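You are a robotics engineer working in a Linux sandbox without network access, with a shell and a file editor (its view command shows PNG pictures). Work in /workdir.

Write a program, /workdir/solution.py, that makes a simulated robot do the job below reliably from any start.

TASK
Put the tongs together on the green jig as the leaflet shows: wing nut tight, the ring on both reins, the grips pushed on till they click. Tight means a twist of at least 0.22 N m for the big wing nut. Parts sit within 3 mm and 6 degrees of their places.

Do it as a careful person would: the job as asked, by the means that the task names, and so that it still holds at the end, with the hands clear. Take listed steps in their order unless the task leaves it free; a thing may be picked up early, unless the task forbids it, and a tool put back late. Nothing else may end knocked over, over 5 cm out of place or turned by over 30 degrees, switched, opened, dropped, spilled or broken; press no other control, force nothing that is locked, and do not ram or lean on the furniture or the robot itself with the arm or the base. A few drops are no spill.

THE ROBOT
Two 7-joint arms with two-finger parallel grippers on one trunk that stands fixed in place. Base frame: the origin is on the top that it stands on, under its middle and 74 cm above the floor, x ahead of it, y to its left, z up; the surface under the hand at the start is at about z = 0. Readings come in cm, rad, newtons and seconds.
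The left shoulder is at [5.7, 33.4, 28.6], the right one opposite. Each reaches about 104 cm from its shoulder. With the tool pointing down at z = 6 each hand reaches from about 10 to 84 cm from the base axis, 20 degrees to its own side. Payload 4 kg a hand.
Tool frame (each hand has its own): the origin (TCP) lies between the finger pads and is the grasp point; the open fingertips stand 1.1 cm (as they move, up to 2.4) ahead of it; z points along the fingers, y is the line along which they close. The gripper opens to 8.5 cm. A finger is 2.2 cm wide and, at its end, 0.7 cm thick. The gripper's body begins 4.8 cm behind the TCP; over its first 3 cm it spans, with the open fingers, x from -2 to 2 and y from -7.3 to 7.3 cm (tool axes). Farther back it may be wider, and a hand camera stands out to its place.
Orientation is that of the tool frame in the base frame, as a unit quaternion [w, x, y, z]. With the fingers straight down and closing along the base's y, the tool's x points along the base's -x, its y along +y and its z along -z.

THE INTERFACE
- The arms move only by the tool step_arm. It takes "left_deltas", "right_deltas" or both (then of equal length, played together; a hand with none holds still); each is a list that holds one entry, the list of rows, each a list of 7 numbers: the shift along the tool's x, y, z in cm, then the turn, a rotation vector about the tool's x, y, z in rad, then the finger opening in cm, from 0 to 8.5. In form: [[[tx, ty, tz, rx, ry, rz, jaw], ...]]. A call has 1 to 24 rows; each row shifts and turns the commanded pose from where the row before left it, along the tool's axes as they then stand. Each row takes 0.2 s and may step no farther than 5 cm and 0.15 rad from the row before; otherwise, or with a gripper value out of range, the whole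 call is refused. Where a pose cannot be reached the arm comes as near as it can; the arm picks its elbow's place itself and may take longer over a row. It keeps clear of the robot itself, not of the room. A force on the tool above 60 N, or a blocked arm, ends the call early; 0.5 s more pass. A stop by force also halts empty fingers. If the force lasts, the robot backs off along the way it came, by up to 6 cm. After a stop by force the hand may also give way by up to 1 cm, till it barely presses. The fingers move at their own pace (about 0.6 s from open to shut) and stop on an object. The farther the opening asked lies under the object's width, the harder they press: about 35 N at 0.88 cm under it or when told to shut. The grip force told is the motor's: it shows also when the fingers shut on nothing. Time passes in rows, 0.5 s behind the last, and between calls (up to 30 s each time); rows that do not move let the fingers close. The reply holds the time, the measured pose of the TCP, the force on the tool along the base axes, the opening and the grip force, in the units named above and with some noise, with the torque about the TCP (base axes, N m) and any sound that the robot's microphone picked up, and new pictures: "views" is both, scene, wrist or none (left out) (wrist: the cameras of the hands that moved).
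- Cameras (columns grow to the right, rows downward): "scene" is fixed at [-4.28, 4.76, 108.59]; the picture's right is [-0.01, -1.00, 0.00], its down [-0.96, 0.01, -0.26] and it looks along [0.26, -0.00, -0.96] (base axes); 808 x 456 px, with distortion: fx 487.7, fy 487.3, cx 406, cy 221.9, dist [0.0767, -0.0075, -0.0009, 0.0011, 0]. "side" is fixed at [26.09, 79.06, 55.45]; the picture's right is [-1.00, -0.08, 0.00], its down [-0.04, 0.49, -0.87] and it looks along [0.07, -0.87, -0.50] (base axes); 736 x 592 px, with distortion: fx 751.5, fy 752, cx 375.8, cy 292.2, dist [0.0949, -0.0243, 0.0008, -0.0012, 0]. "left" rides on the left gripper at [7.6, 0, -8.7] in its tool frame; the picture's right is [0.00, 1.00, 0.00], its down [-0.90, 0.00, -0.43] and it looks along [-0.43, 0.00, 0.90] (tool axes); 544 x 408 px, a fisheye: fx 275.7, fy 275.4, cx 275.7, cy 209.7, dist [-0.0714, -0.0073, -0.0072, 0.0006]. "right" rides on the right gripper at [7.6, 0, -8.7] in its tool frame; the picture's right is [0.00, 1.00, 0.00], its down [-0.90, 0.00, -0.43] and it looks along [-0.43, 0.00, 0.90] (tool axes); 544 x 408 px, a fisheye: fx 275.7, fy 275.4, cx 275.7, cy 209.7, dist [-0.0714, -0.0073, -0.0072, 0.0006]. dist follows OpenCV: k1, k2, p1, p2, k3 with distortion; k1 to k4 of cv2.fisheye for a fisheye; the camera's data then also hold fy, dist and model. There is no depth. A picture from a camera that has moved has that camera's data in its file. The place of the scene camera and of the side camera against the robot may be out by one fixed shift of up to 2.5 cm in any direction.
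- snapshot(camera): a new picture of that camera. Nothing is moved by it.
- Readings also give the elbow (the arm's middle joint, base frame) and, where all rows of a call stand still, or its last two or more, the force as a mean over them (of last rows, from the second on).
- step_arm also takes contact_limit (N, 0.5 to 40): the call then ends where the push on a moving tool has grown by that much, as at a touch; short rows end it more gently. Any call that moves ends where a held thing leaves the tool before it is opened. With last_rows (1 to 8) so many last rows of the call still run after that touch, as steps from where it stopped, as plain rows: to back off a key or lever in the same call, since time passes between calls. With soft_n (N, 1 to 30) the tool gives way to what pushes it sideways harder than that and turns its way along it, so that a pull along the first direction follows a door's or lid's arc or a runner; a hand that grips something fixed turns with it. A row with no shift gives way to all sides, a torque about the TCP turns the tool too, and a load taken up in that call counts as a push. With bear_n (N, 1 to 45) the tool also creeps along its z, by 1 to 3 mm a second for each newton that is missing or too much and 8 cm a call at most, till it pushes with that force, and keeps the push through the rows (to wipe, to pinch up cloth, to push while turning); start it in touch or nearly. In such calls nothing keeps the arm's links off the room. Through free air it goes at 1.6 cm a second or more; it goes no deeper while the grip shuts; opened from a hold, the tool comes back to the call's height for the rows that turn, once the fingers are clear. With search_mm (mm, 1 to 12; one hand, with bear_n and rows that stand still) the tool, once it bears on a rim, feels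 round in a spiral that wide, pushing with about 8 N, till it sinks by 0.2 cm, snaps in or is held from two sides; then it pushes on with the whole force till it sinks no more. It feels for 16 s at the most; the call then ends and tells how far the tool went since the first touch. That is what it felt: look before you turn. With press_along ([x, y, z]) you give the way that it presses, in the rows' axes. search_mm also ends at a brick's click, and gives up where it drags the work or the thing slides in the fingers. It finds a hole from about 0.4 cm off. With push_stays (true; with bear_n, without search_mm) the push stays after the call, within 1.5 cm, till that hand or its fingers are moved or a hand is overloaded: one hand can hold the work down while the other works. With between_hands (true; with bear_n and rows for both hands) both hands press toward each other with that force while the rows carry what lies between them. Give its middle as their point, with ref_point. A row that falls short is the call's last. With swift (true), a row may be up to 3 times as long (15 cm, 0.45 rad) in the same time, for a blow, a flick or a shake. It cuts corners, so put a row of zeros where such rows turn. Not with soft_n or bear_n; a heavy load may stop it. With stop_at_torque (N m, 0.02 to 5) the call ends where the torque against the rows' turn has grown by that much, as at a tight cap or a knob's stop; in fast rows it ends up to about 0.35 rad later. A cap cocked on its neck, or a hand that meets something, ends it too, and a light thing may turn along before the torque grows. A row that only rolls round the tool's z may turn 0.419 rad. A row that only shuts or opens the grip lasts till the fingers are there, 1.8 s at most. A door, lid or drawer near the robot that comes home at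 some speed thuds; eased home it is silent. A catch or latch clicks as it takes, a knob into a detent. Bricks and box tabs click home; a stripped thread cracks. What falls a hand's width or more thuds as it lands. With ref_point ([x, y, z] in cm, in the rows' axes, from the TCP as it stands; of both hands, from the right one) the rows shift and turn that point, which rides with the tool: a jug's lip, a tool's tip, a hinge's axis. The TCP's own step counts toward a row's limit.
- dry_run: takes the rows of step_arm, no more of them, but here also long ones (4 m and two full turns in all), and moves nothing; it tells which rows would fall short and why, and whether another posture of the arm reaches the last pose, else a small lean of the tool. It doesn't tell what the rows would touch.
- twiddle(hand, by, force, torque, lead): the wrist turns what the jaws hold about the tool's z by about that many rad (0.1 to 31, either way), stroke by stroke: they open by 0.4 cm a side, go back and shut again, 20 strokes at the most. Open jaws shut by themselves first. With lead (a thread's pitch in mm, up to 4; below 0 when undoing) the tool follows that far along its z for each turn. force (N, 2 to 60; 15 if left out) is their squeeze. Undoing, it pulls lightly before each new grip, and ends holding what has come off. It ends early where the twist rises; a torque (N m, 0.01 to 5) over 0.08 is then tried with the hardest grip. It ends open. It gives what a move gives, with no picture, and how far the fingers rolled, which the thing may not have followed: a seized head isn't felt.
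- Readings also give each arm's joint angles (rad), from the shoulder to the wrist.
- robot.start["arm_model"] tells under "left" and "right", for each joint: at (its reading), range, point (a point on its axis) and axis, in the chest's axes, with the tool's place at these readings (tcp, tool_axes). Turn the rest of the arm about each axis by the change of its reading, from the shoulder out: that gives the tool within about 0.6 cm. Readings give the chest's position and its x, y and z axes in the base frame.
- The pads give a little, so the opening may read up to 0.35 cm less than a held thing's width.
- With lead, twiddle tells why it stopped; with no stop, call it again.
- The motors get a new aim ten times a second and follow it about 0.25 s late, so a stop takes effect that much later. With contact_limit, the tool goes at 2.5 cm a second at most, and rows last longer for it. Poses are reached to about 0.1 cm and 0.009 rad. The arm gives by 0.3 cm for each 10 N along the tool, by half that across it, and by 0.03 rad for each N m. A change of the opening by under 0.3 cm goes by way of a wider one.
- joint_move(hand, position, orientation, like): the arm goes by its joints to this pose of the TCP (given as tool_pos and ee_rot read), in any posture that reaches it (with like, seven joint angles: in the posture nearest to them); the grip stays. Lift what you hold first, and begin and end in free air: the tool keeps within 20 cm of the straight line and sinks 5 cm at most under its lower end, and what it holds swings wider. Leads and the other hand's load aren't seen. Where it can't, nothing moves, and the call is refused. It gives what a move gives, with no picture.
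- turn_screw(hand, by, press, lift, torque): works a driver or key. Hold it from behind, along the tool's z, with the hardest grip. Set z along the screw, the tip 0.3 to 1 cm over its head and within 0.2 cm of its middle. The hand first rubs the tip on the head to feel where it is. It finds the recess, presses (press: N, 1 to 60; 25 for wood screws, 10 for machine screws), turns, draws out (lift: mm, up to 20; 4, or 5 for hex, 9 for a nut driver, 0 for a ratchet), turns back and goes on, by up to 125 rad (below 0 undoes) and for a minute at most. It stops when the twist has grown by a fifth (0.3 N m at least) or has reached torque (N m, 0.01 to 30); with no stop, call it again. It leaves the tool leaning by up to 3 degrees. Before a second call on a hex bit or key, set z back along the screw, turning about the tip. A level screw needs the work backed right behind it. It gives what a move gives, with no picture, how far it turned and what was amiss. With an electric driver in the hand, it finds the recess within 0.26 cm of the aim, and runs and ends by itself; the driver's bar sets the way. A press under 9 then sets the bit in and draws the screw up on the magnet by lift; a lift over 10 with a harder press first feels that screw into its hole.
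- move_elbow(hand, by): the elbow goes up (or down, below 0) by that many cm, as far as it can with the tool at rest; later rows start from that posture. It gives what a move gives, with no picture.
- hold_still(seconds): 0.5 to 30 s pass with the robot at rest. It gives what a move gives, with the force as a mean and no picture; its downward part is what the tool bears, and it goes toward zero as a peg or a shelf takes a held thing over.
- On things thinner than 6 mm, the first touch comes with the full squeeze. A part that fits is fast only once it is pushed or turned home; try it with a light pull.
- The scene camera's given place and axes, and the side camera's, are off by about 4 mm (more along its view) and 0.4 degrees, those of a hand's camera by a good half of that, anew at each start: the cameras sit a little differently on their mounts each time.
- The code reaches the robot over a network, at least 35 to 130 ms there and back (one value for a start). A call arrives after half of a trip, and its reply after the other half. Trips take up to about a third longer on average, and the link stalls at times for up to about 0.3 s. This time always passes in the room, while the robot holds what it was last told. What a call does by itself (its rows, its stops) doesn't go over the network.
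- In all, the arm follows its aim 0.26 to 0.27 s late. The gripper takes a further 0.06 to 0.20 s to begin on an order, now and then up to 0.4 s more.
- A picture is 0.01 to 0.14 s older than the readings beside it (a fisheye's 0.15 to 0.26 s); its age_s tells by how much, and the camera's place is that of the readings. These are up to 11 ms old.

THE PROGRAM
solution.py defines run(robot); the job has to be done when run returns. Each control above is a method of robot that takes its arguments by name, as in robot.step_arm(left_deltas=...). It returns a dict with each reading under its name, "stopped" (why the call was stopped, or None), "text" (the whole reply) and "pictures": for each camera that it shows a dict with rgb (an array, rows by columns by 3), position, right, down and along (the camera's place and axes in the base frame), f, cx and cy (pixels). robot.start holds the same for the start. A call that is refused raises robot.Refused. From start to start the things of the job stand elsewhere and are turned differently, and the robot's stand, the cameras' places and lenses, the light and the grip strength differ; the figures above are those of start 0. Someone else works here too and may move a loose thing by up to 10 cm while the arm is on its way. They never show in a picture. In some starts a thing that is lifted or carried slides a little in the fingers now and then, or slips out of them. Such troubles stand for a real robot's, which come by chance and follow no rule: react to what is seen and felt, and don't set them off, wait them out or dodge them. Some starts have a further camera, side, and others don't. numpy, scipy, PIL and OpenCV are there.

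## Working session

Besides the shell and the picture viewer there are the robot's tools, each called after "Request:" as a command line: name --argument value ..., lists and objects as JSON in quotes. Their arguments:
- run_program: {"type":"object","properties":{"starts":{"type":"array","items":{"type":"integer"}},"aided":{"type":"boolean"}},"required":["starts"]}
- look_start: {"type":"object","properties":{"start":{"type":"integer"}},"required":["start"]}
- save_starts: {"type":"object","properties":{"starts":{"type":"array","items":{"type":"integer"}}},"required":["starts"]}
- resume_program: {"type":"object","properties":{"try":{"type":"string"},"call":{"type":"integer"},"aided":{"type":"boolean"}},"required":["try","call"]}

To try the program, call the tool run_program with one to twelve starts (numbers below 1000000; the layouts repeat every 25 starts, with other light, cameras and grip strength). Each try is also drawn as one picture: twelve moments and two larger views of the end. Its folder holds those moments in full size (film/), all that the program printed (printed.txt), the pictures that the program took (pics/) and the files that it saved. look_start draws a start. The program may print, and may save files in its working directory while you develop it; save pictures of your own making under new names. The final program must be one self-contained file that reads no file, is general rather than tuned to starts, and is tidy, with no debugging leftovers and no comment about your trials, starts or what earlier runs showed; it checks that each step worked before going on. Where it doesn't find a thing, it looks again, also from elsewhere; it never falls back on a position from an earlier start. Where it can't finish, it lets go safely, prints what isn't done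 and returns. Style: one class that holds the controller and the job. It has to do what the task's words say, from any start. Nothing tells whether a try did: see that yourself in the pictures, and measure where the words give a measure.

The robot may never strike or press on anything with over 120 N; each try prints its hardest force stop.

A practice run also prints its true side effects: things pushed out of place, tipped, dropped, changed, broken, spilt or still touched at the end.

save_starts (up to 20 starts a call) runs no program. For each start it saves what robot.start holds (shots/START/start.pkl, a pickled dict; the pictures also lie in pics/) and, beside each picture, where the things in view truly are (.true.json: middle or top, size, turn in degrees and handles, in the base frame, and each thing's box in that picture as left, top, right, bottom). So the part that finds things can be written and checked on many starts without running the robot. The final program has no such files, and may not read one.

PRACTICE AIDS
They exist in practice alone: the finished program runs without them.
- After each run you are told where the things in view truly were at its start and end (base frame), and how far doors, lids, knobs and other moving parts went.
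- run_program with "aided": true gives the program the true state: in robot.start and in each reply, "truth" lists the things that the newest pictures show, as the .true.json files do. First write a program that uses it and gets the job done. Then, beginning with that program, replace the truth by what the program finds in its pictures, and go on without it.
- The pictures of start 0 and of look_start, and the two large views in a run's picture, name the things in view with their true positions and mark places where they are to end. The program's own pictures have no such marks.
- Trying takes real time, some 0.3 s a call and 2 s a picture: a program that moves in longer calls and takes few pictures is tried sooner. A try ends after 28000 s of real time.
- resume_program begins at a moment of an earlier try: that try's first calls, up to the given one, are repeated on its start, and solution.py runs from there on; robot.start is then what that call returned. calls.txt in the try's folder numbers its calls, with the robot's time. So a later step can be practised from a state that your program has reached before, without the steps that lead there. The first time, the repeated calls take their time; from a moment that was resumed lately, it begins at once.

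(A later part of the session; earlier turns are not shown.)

```bash
cd /workdir; for n in 3 5 6 8; do echo == $n; grep -E "STEP|PICK|SETBACK|END|CHANGED" runs/039_start$n/log.txt | grep -v keep_at | cut -c1-190; done
```

```text
== 3
STEP survey call 0 t 0 real 0 cpu 0
 PICK wing nut right cost 1.3 open 3.2 out [-0. -0.]  grasp [0.00 0.00 2.54|0.0 0.0 0.0] goal [29.99 5.50 0.00|0.0 0.0 135.1]
  HOLD v20 wing nut [0.01 0.05 2.60|179.8 -0.8 179.7] CHANGED [-0.01 0.05 -0.08|-0.2 0.8 0.3] q [ 0.54  0.66  0.66  0.24  0.66  0.66  0.16  0.65  0.66 -0.01  0.65  0.64  0.2 ] T (array([-0.0
STEP mount bolt call 52 t 204 real 231 cpu 41
 PICK bolt right cost 0.6 open 2.5 out [-0.  0.]  grasp [0.00 0.00 3.80|0.0 0.0 -90.0] goal [0.00 0.00 3.38|0.0 0.0 90.0]
  HOLD v24 bolt [-0.03 0.03 3.74|177.8 0.1 90.5] CHANGED [0.03 -0.08 0.07|-2.2 -0.1 -0.5] q [ 0.38  0.52  0.27  0.27  0.1   0.08  0.61  0.24  0.23  0.09  0.03  0.6   0.34  0.23  0.12 -0.06  
  HOLD v25 bolt [-0.03 0.03 3.81|177.8 0.1 90.5] CHANGED [0.00 -0.00 -0.07|0.0 0.0 0.0] q [ 0.63  0.65  0.66  0.28  0.09  0.11  0.65  0.65  0.28  0.08  0.09  0.65  0.49  0.23  0.12  0.07  0.
STEP mount lower half call 71 t 259 real 288 cpu 49
 PICK lower half right cost 1.5 open 2.6 out [-0.  0.]  grasp [6.60 -2.03 1.50|0.0 0.0 -10.0] goal [0.00 0.00 5.08|0.0 0.0 0.0]
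  HOLD v29 lower half [6.87 0.87 1.41|-179.9 -1.3 169.7] CHANGED [-0.00 0.02 0.04|0.1 1.3 0.3] q [0.54 0.52 0.52 0.52 0.5  0.53 0.54 0.54 0.49 0.53 0.5  0.3  0.28 0.53 0.49 0.45 0.43] T (arr
STEP mount brass washer call 91 t 307 real 345 cpu 59
 PICK brass washer right cost 1.7 open 4.1 out [0. 0.]  grasp [0.00 0.00 2.45|0.0 0.0 -90.0] goal [0.00 0.00 4.95|0.0 0.0 90.0]
SETBACK RuntimeError('the right hand has no free way')
STEP mount brass washer call 95 t 330 real 366 cpu 63
 PICK brass washer right cost 1.9 open 4.1 out [-0.  0.]  grasp [0.00 0.00 2.45|0.0 0.0 -60.0] goal [0.00 0.00 4.95|0.0 0.0 60.0]
SETBACK RuntimeError('the right hand has no free way')
STEP mount brass washer call 98 t 348 real 385 cpu 68
 PICK brass washer right cost 1.9 open 4.1 out [ 0. -0.]  grasp [0.00 0.00 2.45|0.0 0.0 120.0] goal [0.00 0.00 4.95|0.0 0.0 60.0]
STEP mount upper half call 120 t 408 real 453 cpu 75
 PICK upper half left cost 1.8 open 2.6 out [-0.  0.]  grasp [6.60 2.03 1.53|0.0 0.0 10.0] goal [0.00 0.00 5.08|0.0 0.0 0.0]
STEP mount steel washer call 141 t 484 real 555 cpu 91
 PICK steel washer right cost 1.0 open 3.8 out [ 0. -0.]  grasp [0.00 -0.00 2.46|0.0 0.0 150.0] goal [0.00 0.00 6.05|0.0 0.0 90.0]
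  HOLD v46 steel washer [0.03 0.02 2.04|180.0 0.0 -30.0] CHANGED [-0.01 -0.02 0.04|-0.0 0.0 -0.0] q [0.64 0.64 0.61 0.62 0.61 0.55 0.54 0.64 0.59] T (array([-0.07, -0.02,  1.96]), 2)
STEP mount wing nut call 162 t 549 real 632 cpu 100
 PICK wing nut right cost 1.4 open 3.2 out [-0. -0.]  grasp [-0.00 0.00 2.54|0.0 -0.0 -0.0] goal [0.00 0.00 7.20|0.0 0.0 120.0]
SETBACK RuntimeError('the wing nut is no longer where it was')
STEP mount wing nut call 170 t 595 real 678 cpu 108
 PICK wing nut right cost 7.7 open 3.4 out [ 0. -0.] rough grasp [-1.65 -1.01 3.13|-0.0 -15.0 45.2] goal [29.99 5.50 0.00|0.0 0.0 134.9]
 PICK wing nut right cost 1.4 open 3.2 out [-0.  0.]  grasp [-0.00 0.00 2.54|0.0 0.0 180.0] goal [0.00 0.00 7.20|0.0 0.0 -150.0]
  HOLD v60 wing nut [-0.04 0.07 2.54|180.0 -0.0 0.0] CHANGED [-0.00 -0.07 0.01|-0.0 0.0 0.0] q [0.52 0.63 0.63 0.27 0.63 0.63 0.25 0.6  0.6  0.07 0.63 0.62 0.16] T (array([-0.11, -0.02,  1.4
  HOLD v61 wing nut [-0.04 0.07 2.81|180.0 -0.0 -0.0] CHANGED [0.00 -0.00 -0.27|-0.0 0.0 0.0] q [0.41 0.5  0.5  0.35 0.49 0.47 0.28 0.3  0.42 0.05 0.25 0.48 0.31] T (array([-0.17, -0.  ,  1.
STEP mount ring call 279 t 903 real 1185 cpu 183
 PICK ring left cost 1.6 open 8.1 out [-0. -0.]  grasp [0.00 0.00 1.07|0.0 0.0 -0.0] goal [17.10 0.00 5.05|0.0 0.0 180.0]
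STEP mount first grip call 300 t 961 real 1239 cpu 188
 PICK first grip left cost 1.7 open 3.7 out [ 0. -0.]  grasp [-0.00 0.00 1.62|0.0 0.0 180.0] goal [24.08 2.32 5.08|0.0 0.0 0.0]
STEP mount second grip call 322 t 1029 real 1301 cpu 195
 PICK second grip right cost 2.9 open 3.7 out [0. 0.]  grasp [-0.17 0.00 1.63|0.0 -15.0 -0.0] goal [24.08 -2.32 5.08|0.0 0.0 0.0]
  HOLD v74 second grip [0.28 0.04 1.61|180.0 -19.5 180.0] CHANGED [0.00 0.04 -0.01|-0.0 4.5 0.0] q [0.38 0.51 0.36 0.21 0.16 0.67 0.43 0.32 0.12 0.33 0.33 0.19 0.18 0.67 0.66 0.52 0.07 0.1 ]
STEP mount ring call 343 t 1095 real 1378 cpu 207
END t 1111 real 1393 cpu 209
== 5
STEP survey call 0 t 0 real 0 cpu 0
STEP mount bolt call 28 t 117 real 160 cpu 34
 PICK bolt left cost 4.1 open 2.5 out [0. 0.]  grasp [0.70 0.00 3.61|0.0 -30.0 180.0] goal [0.00 0.00 3.38|0.0 0.0 90.0]
  HOLD v17 bolt [1.43 0.03 4.06|-179.3 29.0 2.0] CHANGED [-0.11 -0.03 -0.62|-0.3 1.0 -1.7] q [ 0.31  0.3   0.53  0.53  0.21  0.06  0.28  0.55  0.56  0.14  0.07  0.21  0.54  0.3   0.21 -0.03 
SETBACK RuntimeError('the bolt has left the fingers')
STEP mount bolt call 42 t 176 real 209 cpu 44
 PICK bolt left cost 4.4 open 5.2 out [ 0. -0.] rough grasp [-2.48 0.12 1.87|-96.0 3.9 89.6] goal [-13.05 6.46 0.92|-180.0 84.0 -33.8]
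 PICK bolt left cost 7.2 open 2.5 out [-0. -0.]  grasp [-1.74 0.00 3.77|0.0 -36.0 -0.0] goal [0.00 0.00 3.38|0.0 0.0 180.0]
  HOLD v30 bolt [0.75 -0.02 4.11|180.0 -36.0 180.0] CHANGED [0.11 -0.02 0.01|-0.0 0.0 -0.0] q [0.58 0.57 0.58 0.58 0.55 0.52 0.53 0.47 0.19 0.21 0.49 0.48 0.47] T (array([-0.51, -0.03,  2.2 
  HOLD v31 bolt [0.72 0.00 4.07|180.0 -36.0 180.0] CHANGED [0.00 0.02 0.05|0.0 0.0 -0.0] q [ 0.54  0.55  0.4   0.29  0.16  0.15  0.51  0.39  0.23  0.03  0.16  0.5   0.32  0.15  0.08  0.13  0
STEP mount lower half call 93 t 351 real 399 cpu 84
 PICK lower half right cost 1.3 open 2.7 out [-0.  0.]  grasp [4.30 -1.56 1.50|0.0 0.0 -16.0] goal [0.00 0.00 5.08|0.0 0.0 0.0]
STEP mount brass washer call 114 t 411 real 474 cpu 97
 PICK brass washer left cost 0.8 open 4.1 out [-0. -0.]  grasp [0.00 0.00 2.45|0.0 0.0 90.0] goal [0.00 0.00 4.95|0.0 0.0 90.0]
STEP mount upper half call 136 t 469 real 553 cpu 102
 PICK upper half left cost 2.0 open 2.7 out [-0.  0.]  grasp [4.30 1.56 1.53|0.0 0.0 16.0] goal [0.00 0.00 5.08|0.0 0.0 0.0]
  HOLD v45 upper half [4.57 -0.27 1.46|-179.9 0.4 -163.6] CHANGED [-0.02 0.04 0.01|0.1 -0.4 -0.4] q [0.6  0.58 0.59 0.59 0.59 0.61 0.61 0.6  0.38 0.6  0.58 0.36 0.36 0.61 0.6  0.56 0.52 0.21
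  HOLD v46 upper half [4.57 -0.30 1.45|-179.9 0.3 -163.7] CHANGED [0.01 -0.03 0.01|0.0 0.1 0.1] q [0.56 0.57 0.57 0.57 0.56 0.28 0.57 0.57 0.57 0.54 0.45 0.57 0.36 0.19 0.15 0.57 0.54 0.5  0
STEP mount steel washer call 157 t 540 real 658 cpu 119
 PICK steel washer left cost 0.9 open 3.8 out [-0. -0.]  grasp [-0.00 0.00 2.46|0.0 0.0 90.0] goal [0.00 0.00 6.05|0.0 0.0 90.0]
STEP mount wing nut call 177 t 593 real 729 cpu 127
 PICK wing nut right cost 1.7 open 3.2 out [ 0. -0.]  grasp [0.00 0.00 2.54|0.0 0.0 -0.0] goal [0.00 0.00 7.20|0.0 0.0 0.0]
SETBACK RuntimeError('the wing nut has left the fingers')
STEP mount wing nut call 191 t 638 real 786 cpu 131
 PICK wing nut right cost 4.4 open 4.0 out [-0.  0.] rough grasp [0.14 1.64 1.38|-92.4 -32.1 1.3] goal [22.93 12.57 0.90|92.0 0.0 77.3]
 PICK wing nut right cost 7.1 open 6.1 out [-0. -0.]  grasp [0.00 2.06 1.11|0.0 89.0 90.0] goal [28.93 12.59 0.43|28.6 0.0 -89.8]
SETBACK Refused('it found no way there; nothing moved')
SETBACK in recover RuntimeError('the wing nut has left the fingers')
STEP mount wing nut call 232 t 798 real 990 cpu 197
 PICK wing nut right cost 3.0 open 6.1 out [-0. -0.]  grasp [0.00 1.59 1.39|180.0 -73.0 90.0] goal [28.93 12.59 0.90|92.0 -0.0 -91.3]
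  HOLD v69 wing nut [1.84 -0.08 1.23|-66.7 0.5 87.3] CHANGED [-0.08 0.01 0.03|6.3 2.8 -0.4] q [0.39 0.39 0.38 0.41 0.41 0.42 0.16 0.14 0.42 0.26] T (array([ 0.74, -0.02,  1.62]), 98)
 PICK wing nut right cost 4.7 open 6.1 out [-0. -0.]  grasp [0.00 1.60 1.70|-0.0 -77.0 -90.0] goal [28.93 12.59 0.43|28.6 0.0 -89.8]
  HOLD v74 wing nut [1.29 0.04 1.95|-103.0 0.0 90.0] CHANGED [0.04 0.02 0.03|-0.0 0.0 0.0] q [ 0.54  0.54  0.5   0.02  0.02  0.49  0.35 -0.01 -0.08  0.51  0.12 -0.11 -0.09  0.49  0.5  -0.25]
 PICK wing nut right cost 1.2 open 3.2 out [ 0. -0.]  grasp [0.00 0.00 2.54|0.0 -0.0 180.0] goal [0.00 0.00 7.20|0.0 0.0 180.0]
SETBACK RuntimeError('the wing nut has left the fingers')
STEP mount wing nut call 288 t 1030 real 1243 cpu 262
 PICK wing nut right cost 2.5 open 3.2 out [-0.  0.]  grasp [0.00 -0.00 2.54|0.0 0.0 -0.0] goal [0.00 0.00 7.20|0.0 0.0 90.0]
  HOLD v82 wing nut [-0.07 -0.02 2.63|180.0 0.0 180.0] CHANGED [-0.00 -0.02 -0.09|-0.0 0.0 0.0] q [0.56 0.61 0.61 0.26 0.61 0.61 0.25 0.6  0.61 0.06 0.49 0.46 0.19] T (array([-0.2 , -0.06,  
STEP mount ring call 377 t 1233 real 1523 cpu 277
 PICK ring left cost 1.0 open 8.1 out [ 0. -0.]  grasp [0.00 0.00 1.07|0.0 0.0 0.0] goal [17.10 0.00 5.05|0.0 0.0 180.0]
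  HOLD v85 ring [0.05 0.01 1.19|180.0 0.0 180.0] CHANGED [0.00 0.01 -0.06|-0.0 0.0 0.0] q [0.69 0.73] T (array([0.04, 0.01, 1.1 ]), 0)
STEP mount first grip call 398 t 1290 real 1587 cpu 281
 PICK first grip right cost 0.8 open 3.7 out [0. 0.]  grasp [0.00 -0.00 1.62|0.0 0.0 -0.0] goal [24.08 2.32 5.08|0.0 0.0 0.0]
STEP mount second grip call 419 t 1348 real 1659 cpu 286
 PICK second grip right cost 0.4 open 3.7 out [-0. -0.]  grasp [-0.00 0.00 1.62|0.0 0.0 180.0] goal [24.08 -2.32 5.08|0.0 0.0 0.0]
STEP mount ring call 439 t 1397 real 1729 cpu 294
END t 1421 real 1749 cpu 296
== 6
STEP survey call 0 t 0 real 1 cpu 0
STEP mount bolt call 28 t 118 real 163 cpu 34
 PICK bolt left cost 0.6 open 2.5 out [-0. -0.]  grasp [0.00 0.00 3.80|0.0 0.0 -60.0] goal [0.00 0.00 3.38|0.0 0.0 180.0]
  HOLD v17 bolt [-0.03 0.00 3.82|179.0 0.6 120.4] CHANGED [0.03 -0.04 -0.05|-1.0 -0.6 -0.4] q [ 0.55  0.52  0.53  0.1   0.01 -0.04  0.59  0.6   0.11  0.11 -0.06  0.59  0.4   0.39  0.19  0.14
STEP mount lower half call 47 t 186 real 216 cpu 40
 PICK lower half right cost 0.8 open 2.7 out [0. 0.]  grasp [4.30 -1.56 1.50|0.0 0.0 -16.0] goal [0.00 0.00 5.08|0.0 0.0 0.0]
STEP mount brass washer call 68 t 244 real 281 cpu 49
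 PICK brass washer right cost 1.2 open 4.1 out [-0.  0.]  grasp [-0.00 0.00 2.45|0.0 0.0 -90.0] goal [0.00 0.00 4.95|0.0 0.0 90.0]
STEP mount upper half call 91 t 306 real 346 cpu 53
 PICK upper half right cost 1.5 open 2.7 out [-0.  0.]  grasp [4.30 1.56 1.53|0.0 0.0 16.0] goal [0.00 0.00 5.08|0.0 0.0 0.0]
STEP mount steel washer call 110 t 358 real 410 cpu 66
 PICK steel washer right cost 0.9 open 3.8 out [0. 0.]  grasp [0.00 0.00 2.46|0.0 0.0 180.0] goal [0.00 0.00 6.05|0.0 0.0 90.0]
STEP mount wing nut call 133 t 427 real 510 cpu 74
 PICK wing nut right cost 0.4 open 3.2 out [-0.  0.]  grasp [0.00 0.00 2.54|0.0 0.0 180.0] goal [0.00 0.00 7.20|0.0 0.0 -120.0]
STEP mount ring call 220 t 604 real 852 cpu 84
 PICK ring left cost 1.2 open 8.1 out [ 0. -0.]  grasp [0.00 0.00 1.07|0.0 0.0 -0.0] goal [17.10 0.00 5.05|0.0 0.0 180.0]
STEP mount first grip call 241 t 661 real 925 cpu 87
 PICK first grip right cost 2.6 open 3.7 out [ 0. -0.]  grasp [0.17 0.00 1.63|0.0 -15.0 180.0] goal [24.08 2.32 5.08|0.0 0.0 0.0]
STEP mount second grip call 262 t 712 real 993 cpu 91
 PICK second grip right cost 0.6 open 3.7 out [-0. -0.]  grasp [0.00 0.00 1.62|0.0 0.0 180.0] goal [24.08 -2.32 5.08|0.0 0.0 0.0]
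STEP mount ring call 282 t 750 real 1055 cpu 94
END t 774 real 1076 cpu 95
== 8
STEP survey call 0 t 0 real 0 cpu 0
STEP mount bolt call 28 t 115 real 145 cpu 30
 PICK bolt right cost 0.2 open 2.5 out [-0.  0.]  grasp [-0.00 0.00 3.80|0.0 0.0 -90.0] goal [0.00 0.00 3.38|0.0 0.0 180.0]
  HOLD v17 bolt [-0.11 0.00 3.53|176.4 0.0 90.2] CHANGED [0.00 -0.13 0.26|-3.6 -0.0 -0.2] q [ 0.12  0.46  0.24  0.1   0.1  -0.04  0.55  0.24  0.24  0.1  -0.04  0.47  0.43  0.23 -0.04 -0.05  
SETBACK RuntimeError('the bolt does not go into its place')
STEP mount bolt call 67 t 273 real 294 cpu 38
STEP mount lower half call 70 t 288 real 306 cpu 40
 PICK lower half right cost 1.2 open 2.7 out [0. 0.]  grasp [4.30 -1.56 1.50|0.0 0.0 -16.0] goal [0.00 0.00 5.08|0.0 0.0 0.0]
STEP mount brass washer call 91 t 358 real 375 cpu 50
 PICK brass washer left cost 1.0 open 4.1 out [0. 0.]  grasp [0.00 0.00 2.45|0.0 0.0 -120.0] goal [0.00 0.00 4.95|0.0 0.0 90.0]
STEP mount upper half call 113 t 414 real 442 cpu 57
 PICK upper half right cost 2.2 open 2.7 out [-0.  0.]  grasp [4.30 1.56 1.53|0.0 0.0 16.0] goal [0.00 0.00 5.08|0.0 0.0 0.0]
STEP mount steel washer call 133 t 481 real 520 cpu 70
 PICK steel washer left cost 0.4 open 3.8 out [-0.  0.]  grasp [0.00 0.00 2.46|0.0 0.0 -0.0] goal [0.00 0.00 6.05|0.0 0.0 90.0]
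STEP mount wing nut call 155 t 535 real 596 cpu 78
 PICK wing nut right cost 1.6 open 3.2 out [-0. -0.]  grasp [-0.00 0.00 2.54|0.0 0.0 -0.0] goal [0.00 0.00 7.20|0.0 0.0 90.0]
  HOLD v45 wing nut [0.01 0.03 2.58|180.0 0.0 180.0] CHANGED [-0.00 0.03 -0.06|0.0 0.0 -0.0] q [0.66 0.68 0.68 0.26 0.64 0.64 0.13 0.63 0.63 0.05 0.53 0.53 0.14] T (array([-0.03, -0.02,  1.4
SETBACK RuntimeError('the wing nut has left the fingers')
STEP mount wing nut call 169 t 578 real 640 cpu 85
 PICK wing nut right cost 1.5 open 3.2 out [0. 0.]  grasp [0.00 0.00 2.54|0.0 -0.0 180.0] goal [0.00 0.00 7.20|0.0 0.0 180.0]
  HOLD v49 wing nut [-0.04 0.03 2.56|-179.9 0.7 -0.1] CHANGED [0.01 -0.03 -0.04|0.1 -0.7 0.1] q [ 0.65  0.66  0.66  0.26  0.67  0.67  0.15  0.63  0.63 -0.02  0.66  0.66  0.14] T (array([-0.1
SETBACK RuntimeError('the wing nut has left the fingers')
STEP mount wing nut call 184 t 626 real 700 cpu 96
 PICK wing nut right cost 2.8 open 3.2 out [-0. -0.]  grasp [0.00 0.00 2.54|-0.0 0.0 -0.0] goal [0.00 0.00 7.20|0.0 0.0 120.0]
  HOLD v57 wing nut [0.05 0.02 2.56|180.0 0.0 180.0] CHANGED [-0.00 0.02 -0.07|-0.0 0.0 0.0] q [ 0.66  0.68  0.68  0.24  0.67  0.68  0.09  0.65  0.63 -0.04  0.67  0.67  0.16] T (array([0.  ,
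STEP mount ring call 281 t 881 real 1149 cpu 136
 PICK ring right cost 2.0 open 8.1 out [0. 0.]  grasp [0.00 0.00 1.07|0.0 0.0 180.0] goal [17.10 -0.00 5.05|0.0 0.0 180.0]
SETBACK RuntimeError('the right hand has no free way')
STEP mount ring call 285 t 904 real 1172 cpu 140
 PICK ring right cost 3.5 open 8.1 out [0. 0.]  grasp [-0.02 0.00 1.10|0.0 15.0 180.0] goal [17.10 -0.00 5.05|0.0 0.0 180.0]
  HOLD v63 ring [-0.60 -0.01 1.77|180.0 -15.4 0.1] CHANGED [-0.18 0.01 -0.69|-0.0 0.4 -0.1] q [0.42 0.61 0.61 0.61 0.04 0.56 0.56 0.63 0.23 0.57 0.61 0.28 0.25 0.56 0.58 0.66 0.66] T (array(
STEP mount first grip call 311 t 1002 real 1267 cpu 157
 PICK first grip right cost 0.4 open 3.7 out [-0. -0.]  grasp [0.00 0.00 1.62|0.0 0.0 180.0] goal [24.08 2.32 5.08|0.0 0.0 0.0]
STEP mount second grip call 331 t 1044 real 1316 cpu 162
 PICK second grip right cost 3.8 open 3.7 out [0. 0.]  grasp [-0.36 -0.00 1.67|-0.0 -30.0 -0.0] goal [24.08 -2.32 5.08|0.0 0.0 0.0]
  HOLD v75 second grip [0.53 0.02 1.66|179.9 -30.5 -179.7] CHANGED [-0.00 0.02 -0.03|0.0 0.5 -0.2] q [0.61 0.65 0.63 0.22 0.19 0.65 0.34 0.21 0.15 0.06 0.27 0.12 0.08 0.31 0.43 0.43 0.08 0.0
STEP mount ring call 351 t 1111 real 1400 cpu 180
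END t 1127 real 1413 cpu 182
```

View /workdir/runs/039_start5/film.png

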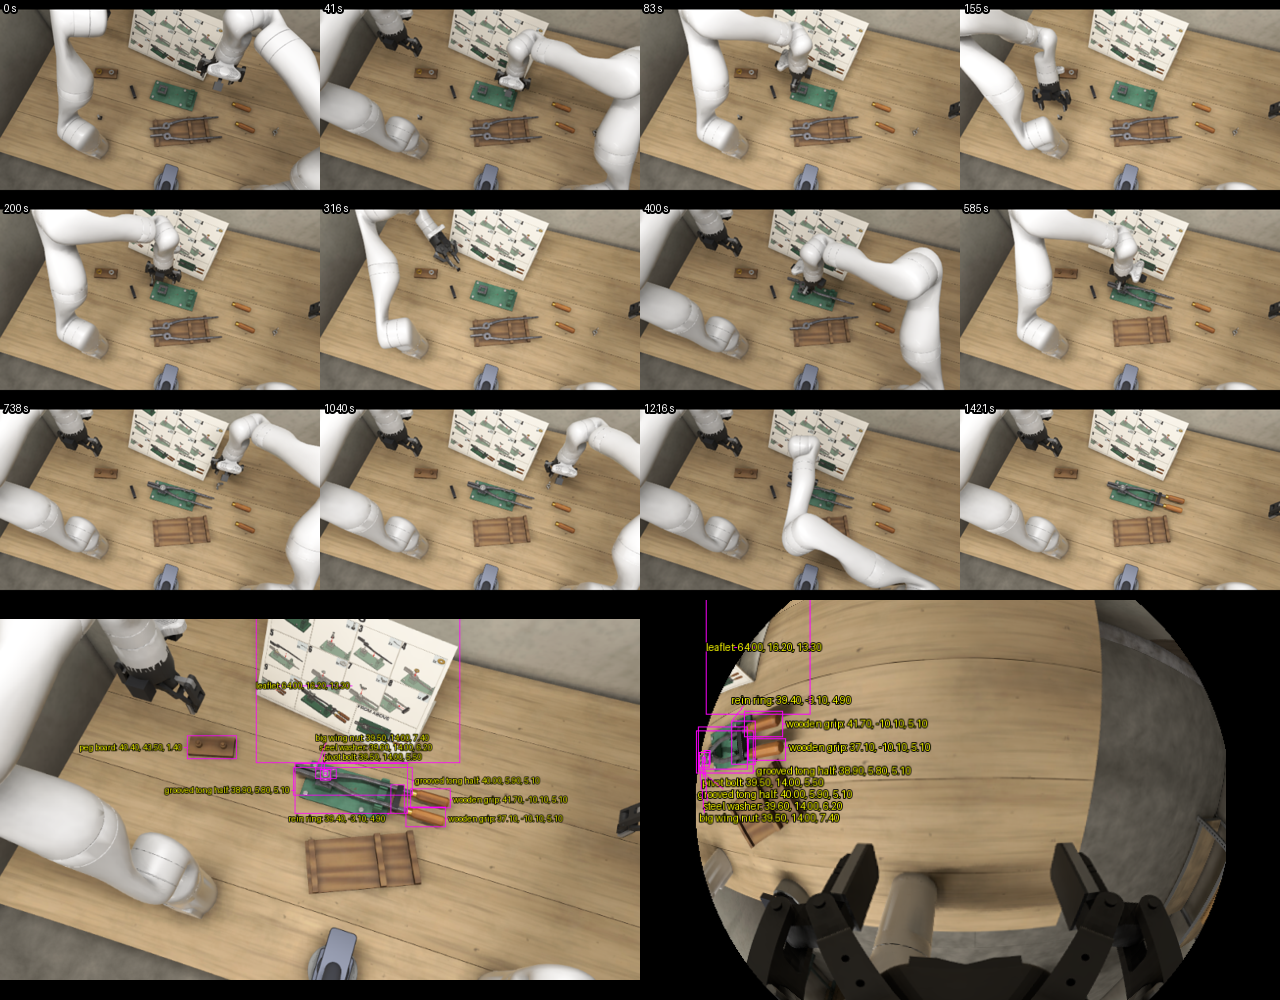

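```bash
cd /workdir; echo 3; awk '/STEP mount wing nut call 162/,/PICK wing nut right cost 1.4 open 3.2 out \[-0.  0.\]/' runs/039_start3/log.txt | cut -c1-200 | head -60; echo; echo 8; awk '/STEP mount bolt call 28/,/STEP mount lower half/' runs/039_start8/log.txt | cut -c1-230
```

```text
3
STEP mount wing nut call 162 t 549 real 632 cpu 100
   #163 r join  [29.91 5.56 12.39|0.2 0.0 90.0] e [-0.01  0.07  0.01] F [-0.5  0.4 -0.1] Tz 0.02 w 8.46 g0  
   #164 r step2  [29.90 5.57 12.39|0.2 0.0 90.0] e [-0.    0.08  0.01] F [ 0.3  0.4 -0.1] Tz 0.0 w 8.46 g0  
  fit v49 wing nut [29.97 5.64 -0.10|0.6 1.5 135.0] d [0.05 -0.03 -0.03|0.8 1.8 -0.3] q0.73 s0.80 c0.57 seen0.83 T[29.99  5.6   1.1 ] y135 t0
  spot v49 wing nut r2 [29.97 5.61 -0.06|0.8 1.9 134.8] q0.73 seen0.83 T[29.99  5.6   1.1 ] y135 t0
   #165 r join  [29.96 5.65 12.39|-0.2 0.0 -179.8] e [0.   0.   0.01] F [ 0.3 -0.5  0.8] Tz 0.01 w 8.46 g0  
   #166 r step2  [29.97 5.64 12.39|-0.2 0.0 -179.8] e [-0.01 -0.01  0.01] F [-0.3  0.   0.4] Tz -0.03 w 8.46 g0  
  fit v50 wing nut [29.91 5.62 -0.39|-1.3 0.9 135.6] d [0.04 0.05 -0.29|-2.0 -0.6 0.6] q0.71 s0.79 c0.55 seen0.83 T[29.99  5.6   1.1 ] y135 t0
  spot v50 wing nut r2 [29.93 5.63 -0.34|-1.5 0.8 135.6] q0.71 seen0.83 T[29.99  5.6   1.1 ] y135 t0
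  fit v49 wing nut [30.00 5.64 -0.08|-0.5 1.0 135.6] d [-0.02 -0.02 0.02|-1.1 -0.5 0.6] q0.70 s0.77 c0.55 seen0.83 T[29.99  5.6   1.1 ] y135 t0
  fit v49 wing nut [29.99 5.62 0.00|0.0 0.0 135.5] d [-0.02 0.00 -0.00|0.0 -0.0 -0.0] q0.70 s0.75 c0.57 seen0.83 T[29.99  5.6   1.1 ] y135 t0
  fit v50 leaflet [11.01 22.17 0.00|0.0 0.0 -0.2] d [0.07 -0.13 0.00|0.0 0.0 -0.2] q0.54 s0.53 c0.55 seen0.34 T[10.67 21.97 13.3 ] y0 t0
  fit v50 first grip [34.86 -6.05 1.10|0.0 0.0 2.3] d [0.19 0.18 0.00|0.0 0.0 0.7] q0.81 s0.86 c0.69 seen0.89 T[46.91 -5.87  1.1 ] y-28 t90 T[34.81 -6.09  1.1 ] y2 t90
 PICK wing nut right cost 1.4 open 3.2 out [-0. -0.]  grasp [-0.00 0.00 2.54|0.0 -0.0 -0.0] goal [0.00 0.00 7.20|0.0 0.0 120.0]
   #167 r join  [30.00 5.62 12.35|-0.1 0.0 135.6] e [-0.   -0.01 -0.03] F [0.8 0.2 0.8] Tz 0.02 w 8.46 g0  
   #168 r step14 cont=6 [29.99 5.62 5.66|-0.2 0.1 135.6] e [-0.   -0.    0.01] F [ 0.  -0.9  0.4] Tz 0.0 w 3.26 g0  
   #169 r step2  [29.99 5.62 5.67|-0.2 0.1 135.6] e [-0.   -0.    0.02] F [ 0.6 -0.3  0.2] Tz 0.02 w 3.26 g0  
  fit v51 wing nut [30.65 6.63 0.00|0.0 0.0 -179.9] d [0.24 -1.18 0.00|-0.0 0.0 44.5] q0.11 s0.15 c0.00 seen0.80 T[23.7  -0.41  1.1 ] y135 t0
SETBACK RuntimeError('the wing nut is no longer where it was')
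   #170 r step5  [30.04 5.61 12.36|-0.3 -0.0 135.6] e [-0.01 -0.05 -0.02] F [-0.9 -0.1 -0.1] Tz 0.02 w 3.26 g0  
STEP mount wing nut call 170 t 595 real 678 cpu 108
   #171 r join  [29.97 5.67 12.34|-0.2 0.2 90.0] e [ 0.05  0.02 -0.04] F [ 0.5 -0.9  0. ] Tz -0.02 w 3.26 g0  
   #172 r step2  [29.97 5.67 12.34|-0.2 0.2 90.0] e [ 0.05  0.02 -0.04] F [ 0.6  0.3 -0.2] Tz 0.01 w 8.54 g0  
  fit v52 wing nut [31.01 6.59 -0.18|5.4 11.4 173.3] d [-0.05 -1.41 -0.18|5.4 11.4 37.8] q0.14 s0.21 c0.00 seen0.82 T[23.7  -0.41  1.1 ] y135 t0
  spot v52 wing nut r2 [31.85 6.22 1.07|130.4 -4.5 -177.8] q0.16 seen0.71 T[23.7  -0.41  1.1 ] y135 t0
  spot v52 wing nut r13 [23.44 -0.37 -0.48|2.1 -4.2 134.1] q0.74 seen0.84 T[23.7  -0.41  1.1 ] y135 t0
   #173 r join  [23.51 -0.36 12.35|0.0 -0.2 -180.0] e [ 0.03 -0.02 -0.03] F [-0.6  0.3  0.1] Tz 0.0 w 8.54 g0  
   #174 r step2  [23.51 -0.36 12.34|0.0 -0.2 -180.0] e [ 0.03 -0.02 -0.04] F [-0.1  0.4 -0.3] Tz 0.01 w 8.54 g0  
  fit v53 wing nut [23.54 -0.41 -0.56|-1.7 -0.4 134.8] d [-0.10 -0.05 -0.07|-3.8 3.9 0.5] q0.73 s0.79 c0.59 seen0.83 T[23.7  -0.41  1.1 ] y135 t0
  spot v53 wing nut r2 [23.67 -0.41 -0.28|-2.3 1.2 135.4] q0.74 seen0.83 T[23.7  -0.41  1.1 ] y135 t0
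  fit v52 wing nut [23.57 -0.41 -0.42|-0.5 0.3 135.1] d [-0.12 -0.07 0.07|-2.5 4.6 0.8] q0.73 s0.76 c0.67 seen0.83 T[23.7  -0.41  1.1 ] y135 t0
  fit v52 wing nut [23.72 -0.44 0.00|0.0 0.0 134.9] d [-0.12 -0.10 -0.00|0.0 -0.0 -0.2] q0.72 s0.76 c0.64 seen0.83 T[23.7  -0.41  1.1 ] y135 t0
  fit v53 first grip [34.81 -6.04 1.10|0.0 0.0 2.4] d [-0.04 0.01 0.00|0.0 0.0 0.0] q0.71 s0.63 c0.88 seen0.89 T[46.91 -5.87  1.1 ] y-28 t90 T[34.81 -6.09  1.1 ] y2 t90
 PICK wing nut right cost 7.7 open 3.4 out [ 0. -0.] rough grasp [-1.65 -1.01 3.13|-0.0 -15.0 45.2] goal [29.99 5.50 0.00|0.0 0.0 134.9]
   #175 r join  [25.60 -0.91 12.57|0.1 -15.0 -179.8] e [-0.03 -0.   -0.02] F [-0.5 -0.3  0.5] Tz 0.02 w 8.54 g0  
   #176 r step14 cont=6 [25.59 -0.88 5.84|0.1 -15.0 -179.8] e [0.   0.01 0.  ] F [-0.8  0.6  0.5] Tz -0.03 w 3.35 g0  
   #177 r step2  [25.59 -0.87 5.86|0.1 -15.0 -179.8] e [0.01 0.01 0.02] F [-0.3  0.3 -0.5] Tz 0.0 w 3.35 g0  
  fit v54 wing nut [23.79 -0.47 0.00|0.0 0.0 135.3] d [-0.08 -0.03 -0.00|-0.0 0.0 0.3] q0.69 s0.79 c0.47 seen0.75 T[23.7  -0.41  1.1 ] y135 t0
   #178 r step1  [25.68 -0.92 5.86|0.1 -15.0 -179.8] e [-0.01 -0.    0.02] F [-1.1  0.6 -0.1] Tz 0.05 w 3.35 g0  
   #179 r step8 cont=5 [25.66 -0.85 3.14|0.1 -15.0 -179.8] e [0.06 0.02 0.01] F [ 0.2 -0.5 -0.4] Tz -0.01 w 3.35 g0  
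   #180 r step2  [25.66 -0.88 3.12|0.1 -15.0 -179.8] e [ 0.03  0.02 -0.01] F [-0.2  0.   0.2] Tz 0.01 w 0.31 g39  
   #181 r step3  [25.68 -0.89 4.69|0.1 -15.0 -179.8] e [ 0.02 -0.    0.06] F [0.2 1.  0.2] Tz 0.02 w 0.31 g39 held [23.82 -0.46 1.57|0.1 0.1 135.1] 
   #182 r step6  [25.66 -0.84 13.18|0.1 -15.0 -179.8] e [0.07 0.02 0.06] F [-0.2 -0.2 -0.4] Tz -0.02 w 0.38 g38 held [23.80 -0.41 10.06|0.1 0.1 135.1] 
   #183 r step2  [25.65 -0.83 13.14|0.1 -15.0 -179.8] e [0.08 0.03 0.02] F [ 0.1 -0.3 -0.4] Tz 0.01 w 0.38 g39 held [23.79 -0.40 10.02|0.1 0.1 135.1] 
  HOLD v55 wing nut [-0.99 -0.45 3.50|169.2 -10.5 -133.8] SAME q [0.25] T (array([-1.84,  0.06,  2.6 ]), 1)
   #184 r join  [31.89 5.08 13.11|0.2 -15.0 -179.8] e [ 0.02 -0.03 -0.01] F [-0.3  0.1  0. ] Tz 0.02 w 0.38 g39 held [30.02 5.51 9.99|0.2 0.1 135.1] 
   #185 r step18 cont=6 [31.88 5.07 4.59|0.1 -15.0 -179.8] e [ 0.01 -0.02 -0.03] F [-0.8 -0.1 -0.3] Tz 0.0 w 0.38 g39 held [30.02 5.50 1.47|0.1 0.1 135.1] 
   #186 r step2  [31.89 5.07 4.59|0.1 -15.0 -179.8] e [ 0.01 -0.03 -0.03] F [ 0.2 -0.1  0.1] Tz -0.03 w 0.38 g39 held [30.03 5.50 1.47|0.1 0.1 135.1] 
  HOLD v56 wing nut [-0.99 -0.45 3.50|169.2 -10.5 -133.8] SAME q [0.06] T (array([-1.9 ,  0.05,  2.57]), 1)
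   #187 r step1  [31.89 5.07 4.59|0.1 -15.0 -179.8] e [ 0.01 -0.03 -0.03] F [-0.5  0.   0.5] Tz 0.03 w 0.38 g39 held [30.03 5.50 1.47|0.1 0.1 135.1] 
   #188 r step11 cont=3 [31.87 5.01 3.12|0.1 -15.0 -179.8] e [-0.05 -0.01  0.5 ] F [0.6 0.2 0.3] Tz -0.02 w 0.38 g40 held [30.00 5.45 0.00|0.1 0.0 135.1] the force on the tool changed by as much as wa
   #189 r step2  [31.87 5.01 3.11|0.1 -15.0 -179.8] e [ 0.    0.   -0.01] F [ 0.7 -0.2 -0.6] Tz -0.02 w 3.4 g0  
   #190 r step7  [31.88 5.00 12.60|0.1 -15.0 -179.8] e [-0.01 -0.01  0.01] F [ 0.1  0.  -1. ] Tz 0.0 w 3.4 g0  
   #191 r join  [30.00 5.45 12.40|-0.1 -0.0 90.1] e [0.   0.   0.02] F [ 0.1 -0.6  0.5] Tz 0.01 w 3.4 g0  
   #192 r step2  [30.00 5.45 12.38|-0.1 -0.0 90.1] e [ 0.  0. -0.] F [0.  0.5 0.5] Tz 0.01 w 8.51 g0  
  fit v57 wing nut [29.37 5.19 -0.79|9.7 36.3 118.2] d [0.27 0.63 -0.79|9.7 36.2 -17.0] q0.48 s0.43 c0.57 seen0.79 T[29.39  5.    1.1 ] y180 t0
  spot v57 wing nut r2 [29.43 4.94 -0.03|1.2 2.9 179.5] q0.74 seen0.82 T[29.39  5.    1.1 ] y180 t0
   #193 r join  [29.40 4.96 12.39|-0.1 -0.1 -179.8] e [ 0.   -0.    0.01] F [-0.7  0.  -0.1] Tz 0.01 w 8.51 g0  
   #194 r step2  [29.40 4.96 12.38|-0.1 -0.1 -179.8] e [ 0. -0. -0.] F [-0.3  0.  -0.3] Tz -0.01 w 8.51 g0  
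  fit v58 wing nut [28.70 4.94 -0.69|1.0 -21.0 -179.4] d [0.76 -0.00 -0.62|-0.3 -23.9 1.7] q0.85 s0.88 c0.79 seen0.88 T[29.39  5.    1.1 ] y180 t0

8
STEP mount bolt call 28 t 115 real 145 cpu 30
   #29 r join  [4.71 6.17 12.41|0.2 0.1 89.9] e [-0.02 -0.02  0.01] F [0.5 1.  0.5] Tz -0.01 w 8.53 g0  
   #30 r step2  [4.73 6.18 12.42|0.2 0.1 89.8] e [-0.01 -0.04  0.02] F [0.2 0.6 0.2] Tz 0.03 w 8.53 g0  
  fit v15 bolt [4.58 5.72 0.00|0.0 0.0 168.2] d [-0.06 0.48 0.00|0.0 0.0 8.2] q0.51 s0.53 c0.44 seen0.83 T[4.72 6.3  2.2 ] y165 t0
  spot v15 bolt r2 [4.68 6.13 0.00|0.0 0.0 167.4] q0.66 seen0.96 T[4.72 6.3  2.2 ] y165 t0
  spot v15 bolt r13 [4.68 6.13 0.00|0.0 0.0 167.4] q0.66 seen0.96 T[4.72 6.3  2.2 ] y165 t0
 PICK bolt right cost 0.2 open 2.5 out [-0.  0.]  grasp [-0.00 0.00 3.80|0.0 0.0 -90.0] goal [0.00 0.00 3.38|0.0 0.0 180.0]
   #31 r join  [4.69 6.12 12.38|0.0 -0.1 77.2] e [-0.01 -0.   -0.  ] F [-0.4 -0.2  1.5] Tz 0.0 w 8.53 g0  
   #32 r step10 cont=6 [4.62 6.15 7.80|0.0 -0.1 77.3] e [ 0.02  0.07 -0.06] F [-0.3  0.7  0.3] Tz 0.01 w 2.56 g0  
   #33 r step2  [4.62 6.17 7.84|0.0 -0.1 77.3] e [ 0.04  0.07 -0.02] F [ 0.2 -0.4  0.3] Tz 0.0 w 2.56 g0  
  fit v16 bolt [4.66 6.07 0.00|0.0 0.0 167.7] d [0.01 0.07 0.00|0.0 0.0 0.4] q0.61 s0.65 c0.53 seen0.92 T[4.72 6.3  2.2 ] y165 t0
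   #34 r step1  [4.53 6.06 7.84|0.0 -0.1 77.8] e [-0.01  0.13 -0.02] F [ 0.3 -0.2 -0.1] Tz 0.0 w 2.56 g0  
   #35 r step12 cont=5 [4.72 6.10 3.82|0.0 -0.1 77.7] e [ 0.03 -0.06  0.02] F [-0.3 -0.3 -0.2] Tz -0.02 w 2.56 g0  
   #36 r step2  [4.68 6.09 3.79|0.0 -0.1 77.8] e [ 0.02 -0.02 -0.01] F [-0.3  0.  -0.3] Tz -0.02 w 0.94 g35  
   #37 r step4  [4.67 6.02 5.32|0.0 -0.1 77.8] e [-0.05 -0.01  0.02] F [0.1 0.6 0.2] Tz 0.0 w 0.94 g36 held [4.66 6.00 1.53|-0.1 -0.0 167.8] 
   #38 r step6  [4.68 6.13 13.79|0.0 -0.1 77.7] e [ 0.06 -0.02  0.  ] F [-0.2 -0.3  0.3] Tz 0.03 w 0.94 g36 held [4.67 6.11 10.00|-0.1 -0.0 167.7] 
   #39 r step2  [4.67 6.10 13.75|0.0 -0.1 77.8] e [ 0.03 -0.01 -0.04] F [-0.1 -0.2  0.4] Tz 0.03 w 0.94 g36 held [4.66 6.08 9.96|-0.1 -0.0 167.8] 
  HOLD v17 bolt [-0.11 0.00 3.53|176.4 0.0 90.2] CHANGED [0.00 -0.13 0.26|-3.6 -0.0 -0.2] q [ 0.12  0.46  0.24  0.1   0.1  -0.04  0.55  0.24  0.24  0.1  -0.04  0.47  0.43  0.23 -0.04 -0.05  0.24  0.23  0.08  0.08 -0.19] T (array([
   #40 r join  [-0.02 0.11 13.48|0.0 3.4 90.4] e [-0.    0.02 -0.05] F [ 0.4 -0.5  0.5] Tz -0.01 w 0.94 g36 held [-0.02 0.01 9.95|-0.2 0.0 -179.8] 
   #41 r step10 cont=6 [-0.03 0.14 8.64|0.0 3.4 90.3] e [ 0.03  0.03 -0.07] F [-1.1  0.5 -1.3] Tz 0.02 w 0.94 g36 held [-0.03 0.04 5.11|-0.2 0.0 -179.9] 
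   #42 r step2  [-0.03 0.16 8.68|0.0 3.4 90.3] e [ 0.05  0.03 -0.03] F [ 0.3 -0.6  0.3] Tz -0.01 w 0.94 g36 held [-0.03 0.06 5.15|-0.2 0.0 -179.9] 
  HOLD v18 bolt [-0.11 0.00 3.53|176.4 0.0 90.2] SAME q [0.69] T (array([-0.23, -0.05,  1.67]), 3)
   #43 r step1  [-0.03 0.16 8.67|0.0 3.4 90.3] e [ 0.05  0.03 -0.04] F [-0.7 -0.3 -1. ] Tz 0.02 w 0.94 g36 held [-0.03 0.06 5.14|-0.2 0.0 -179.9] 
   #44 r step11 cont=4 [-0.01 0.06 7.59|0.0 3.6 90.4] e [-0.05  0.01  0.92] F [-1.1  0.3  0.2] Tz -0.01 w 0.94 g36 held [-0.01 -0.05 4.06|-0.0 0.0 -179.8] the force on the tool changed by as much as was asked; the commanded p
   #45 r step2 bear=5 sear=4 [0.10 0.01 7.20|0.5 3.2 91.0] e [-0.05 -0.11 -0.39] F [0.8 0.8 1.4] Tz 0.03 w 0.94 g36 held [0.07 -0.08 3.67|-0.4 -0.5 -179.2] it sank and bears again, or is held from two sides; the commanded pose the
   #46 r step2 bear=5 sear=4 [0.10 0.01 7.19|0.1 2.9 92.6] e [ 0.    0.   -0.01] F [-0.2  0.7  1.2] Tz -0.01 w 0.94 g36 held [0.10 -0.06 3.65|-0.7 -0.1 -177.6] it sank and bears again, or is held from two sides; the commanded pose
   #47 r step6 cont=8 [0.11 0.02 8.67|0.1 2.9 92.6] e [ 0.01 -0.01 -0.05] F [ 0.  -0.7 -0.2] Tz 0.01 w 0.94 g36 held [0.11 -0.05 5.13|-0.7 -0.1 -177.6] 
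   #48 r step2  [0.12 0.01 8.64|0.1 2.9 92.6] e [ 0.   -0.02 -0.08] F [ 0.3 -0.6 -0.8] Tz -0.02 w 0.94 g36 held [0.12 -0.06 5.10|-0.7 -0.1 -177.6] 
  HOLD v19 bolt [-0.11 0.00 3.53|176.4 0.0 90.2] SAME q [0.7] T (array([-0.16, -0.01,  1.63]), 3)
   #49 r step1  [0.02 0.15 8.65|-0.1 3.7 90.4] e [ 0.04 -0.02 -0.06] F [-0.6  0.5  0.2] Tz 0.0 w 0.94 g36 held [0.03 0.03 5.12|0.1 0.1 -179.8] 
   #50 r step11 cont=4 [0.01 0.02 7.19|-0.1 3.7 90.5] e [-0.09 -0.01  0.52] F [-0.7  0.   0.5] Tz 0.02 w 0.94 g36 held [0.02 -0.10 3.66|0.1 0.1 -179.7] the force on the tool changed by as much as was asked; the commanded p
   #51 r step2 bear=5 sear=4 [0.11 0.03 7.18|0.7 3.7 91.3] e [ 0.01 -0.1  -0.01] F [-0.3  1.2  0. ] Tz -0.03 w 0.94 g36 held [0.07 -0.09 3.65|0.1 -0.7 -178.9] it sank and bears again, or is held from two sides; the commanded pose 
   #52 r step2 bear=5 sear=4 [0.20 -0.08 7.19|1.6 3.0 92.4] e [-0.11 -0.09  0.01] F [0.  1.3 0.2] Tz -0.02 w 0.94 g36 held [0.11 -0.16 3.66|-0.6 -1.5 -177.9] it sank and bears again, or is held from two sides; the commanded pose t
   #53 r step6 cont=8 [0.24 -0.06 8.70|1.6 3.0 92.4] e [ 0.02 -0.04 -0.01] F [-0.3  0.  -0.6] Tz 0.0 w 0.94 g36 held [0.15 -0.14 5.17|-0.6 -1.5 -177.9] 
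   #54 r step2  [0.24 -0.06 8.69|1.6 3.0 92.4] e [ 0.02 -0.04 -0.02] F [ 0.5  0.5 -0.3] Tz 0.01 w 0.94 g36 held [0.15 -0.14 5.16|-0.6 -1.5 -177.9] 
  HOLD v20 bolt [-0.11 0.00 3.53|176.4 0.0 90.2] SAME q [0.68 0.66 0.66 0.1  0.12 0.23 0.65 0.66 0.26 0.16 0.23 0.66 0.44 0.44 0.28 0.28 0.65 0.12 0.12 0.12 0.01] T (array([-0.23, -0.03,  1.58]), 3)
   #55 r step1  [0.01 0.29 8.75|0.1 3.4 90.3] e [ 0.03 -0.01  0.04] F [-0.5  0.2 -0.6] Tz 0.01 w 0.94 g36 held [0.00 0.19 5.22|-0.2 -0.1 -179.9] 
   #56 r step11 cont=4 [0.01 0.19 7.73|0.1 3.6 90.3] e [-0.07 -0.01  1.06] F [-0.7 -0.1  0.8] Tz 0.05 w 0.94 g36 held [0.00 0.08 4.20|-0.0 -0.1 -179.9] the force on the tool changed by as much as was asked; the commanded p
   #57 r step2 bear=5 sear=4 [0.06 0.02 7.17|0.3 3.3 91.1] e [-0.17 -0.05 -0.56] F [0.3 0.9 0.1] Tz 0.0 w 0.94 g36 held [0.05 -0.07 3.64|-0.3 -0.2 -179.1] it sank and bears again, or is held from two sides; the commanded pose the 
   #58 r step2 bear=5 sear=4 [0.12 0.02 7.18|0.9 3.3 92.6] e [ 0.   -0.06  0.01] F [1.3 0.6 1.8] Tz 0.01 w 0.94 g36 held [0.07 -0.08 3.65|-0.3 -0.9 -177.6] it sank and bears again, or is held from two sides; the commanded pose the
   #59 r step6 cont=8 [0.13 0.00 8.74|0.9 3.3 92.6] e [-0.02 -0.01  0.03] F [ 0.  -0.6 -0.3] Tz 0.01 w 0.94 g36 held [0.08 -0.10 5.21|-0.3 -0.9 -177.6] 
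   #60 r step2  [0.14 -0.01 8.70|0.9 3.3 92.6] e [-0.03 -0.02 -0.01] F [ 0.  -0.4 -0.2] Tz -0.03 w 0.94 g36 held [0.09 -0.11 5.17|-0.3 -0.9 -177.6] 
  HOLD v21 bolt [-0.11 0.00 3.53|176.4 0.0 90.2] SAME q [0.69] T (array([-0.19, -0.01,  1.59]), 3)
   #61 r step1  [-0.02 -0.01 8.78|-0.2 3.6 90.3] e [0.03 0.02 0.07] F [-0.6 -0.5  0. ] Tz 0.0 w 0.94 g36 held [-0.01 -0.12 5.25|-0.1 0.2 -179.9] 
   #62 r step11 cont=4 [0.00 -0.02 7.20|-0.2 3.6 90.2] e [0.02 0.   0.53] F [-0.2  0.  -0.1] Tz 0.03 w 0.94 g36 held [0.01 -0.13 3.67|-0.1 0.2 180.0] the force on the tool changed by as much as was asked; the commanded p
   #63 r step2 bear=5 sear=4 [0.09 0.05 7.19|0.4 4.1 91.7] e [ 0.07 -0.09 -0.01] F [-0.1 -0.4  1.7] Tz 0.0 w 0.94 g36 held [0.07 -0.09 3.66|0.5 -0.4 -178.5] it sank and bears again, or is held from two sides; the commanded pose th
   #64 r step2 bear=5 sear=4 [0.22 0.10 7.21|1.8 4.9 92.4] e [ 0.05 -0.13  0.02] F [-1.5  8.9  3.3] Tz -0.01 w 0.94 g36 held [0.12 -0.10 3.68|1.3 -1.8 -177.9]  the right tool went since the first touch=[0.05, -0.11, 0.02]
   #65 r step5 cont=8 [0.20 0.08 7.23|1.6 5.2 92.5] e [-0.02  0.02 -1.48] F [ 0.1  1.1 -0.1] Tz 0.01 w 0.94 g36 held [0.11 -0.14 3.70|1.6 -1.6 -177.8] the force on the tool changed by as much as was asked; the commanded p
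SETBACK RuntimeError('the bolt does not go into its place')
   #66 r step2  [0.20 0.08 7.23|1.7 5.2 92.5] e [0. 0. 0.] F [-0.1  0.3 -0.8] Tz 0.01 w 1.72 g0  
   #67 r step4  [0.18 0.10 12.47|1.7 5.2 92.5] e [ 0.02  0.02 -0.02] F [0.6 0.1 0.7] Tz 0.0 w 1.78 g0  
STEP mount bolt call 67 t 273 real 294 cpu 38
   #68 r join  [47.01 0.53 29.97|0.3 -0.0 -89.8] e [-0.01  0.01 -0.03] F [-0.5  0.  -1. ] Tz -0.03 w 1.78 g0  
   #69 l join  [0.00 -0.02 15.76|0.1 0.1 89.9] e [-0.02 -0.   -0.02] F [ 0.1 -0.1 -1.3] Tz 0.0 w 8.53 g0  
   #70 l step2  [-0.02 -0.01 15.76|0.1 0.1 90.1] e [-0.01  0.02 -0.02] F [ 0.  -0.1 -0.1] Tz -0.03 w 8.53 g0  
  fit v22 bolt [-0.13 -0.31 3.41|2.6 -2.5 -179.4] d [0.13 0.31 0.03|2.6 -2.5 0.6] q0.46 s0.53 c0.30 seen0.82 T[ 0.12 -0.01  5.5 ] y180 t0
STEP mount lower half call 70 t 288 real 306 cpu 40
```

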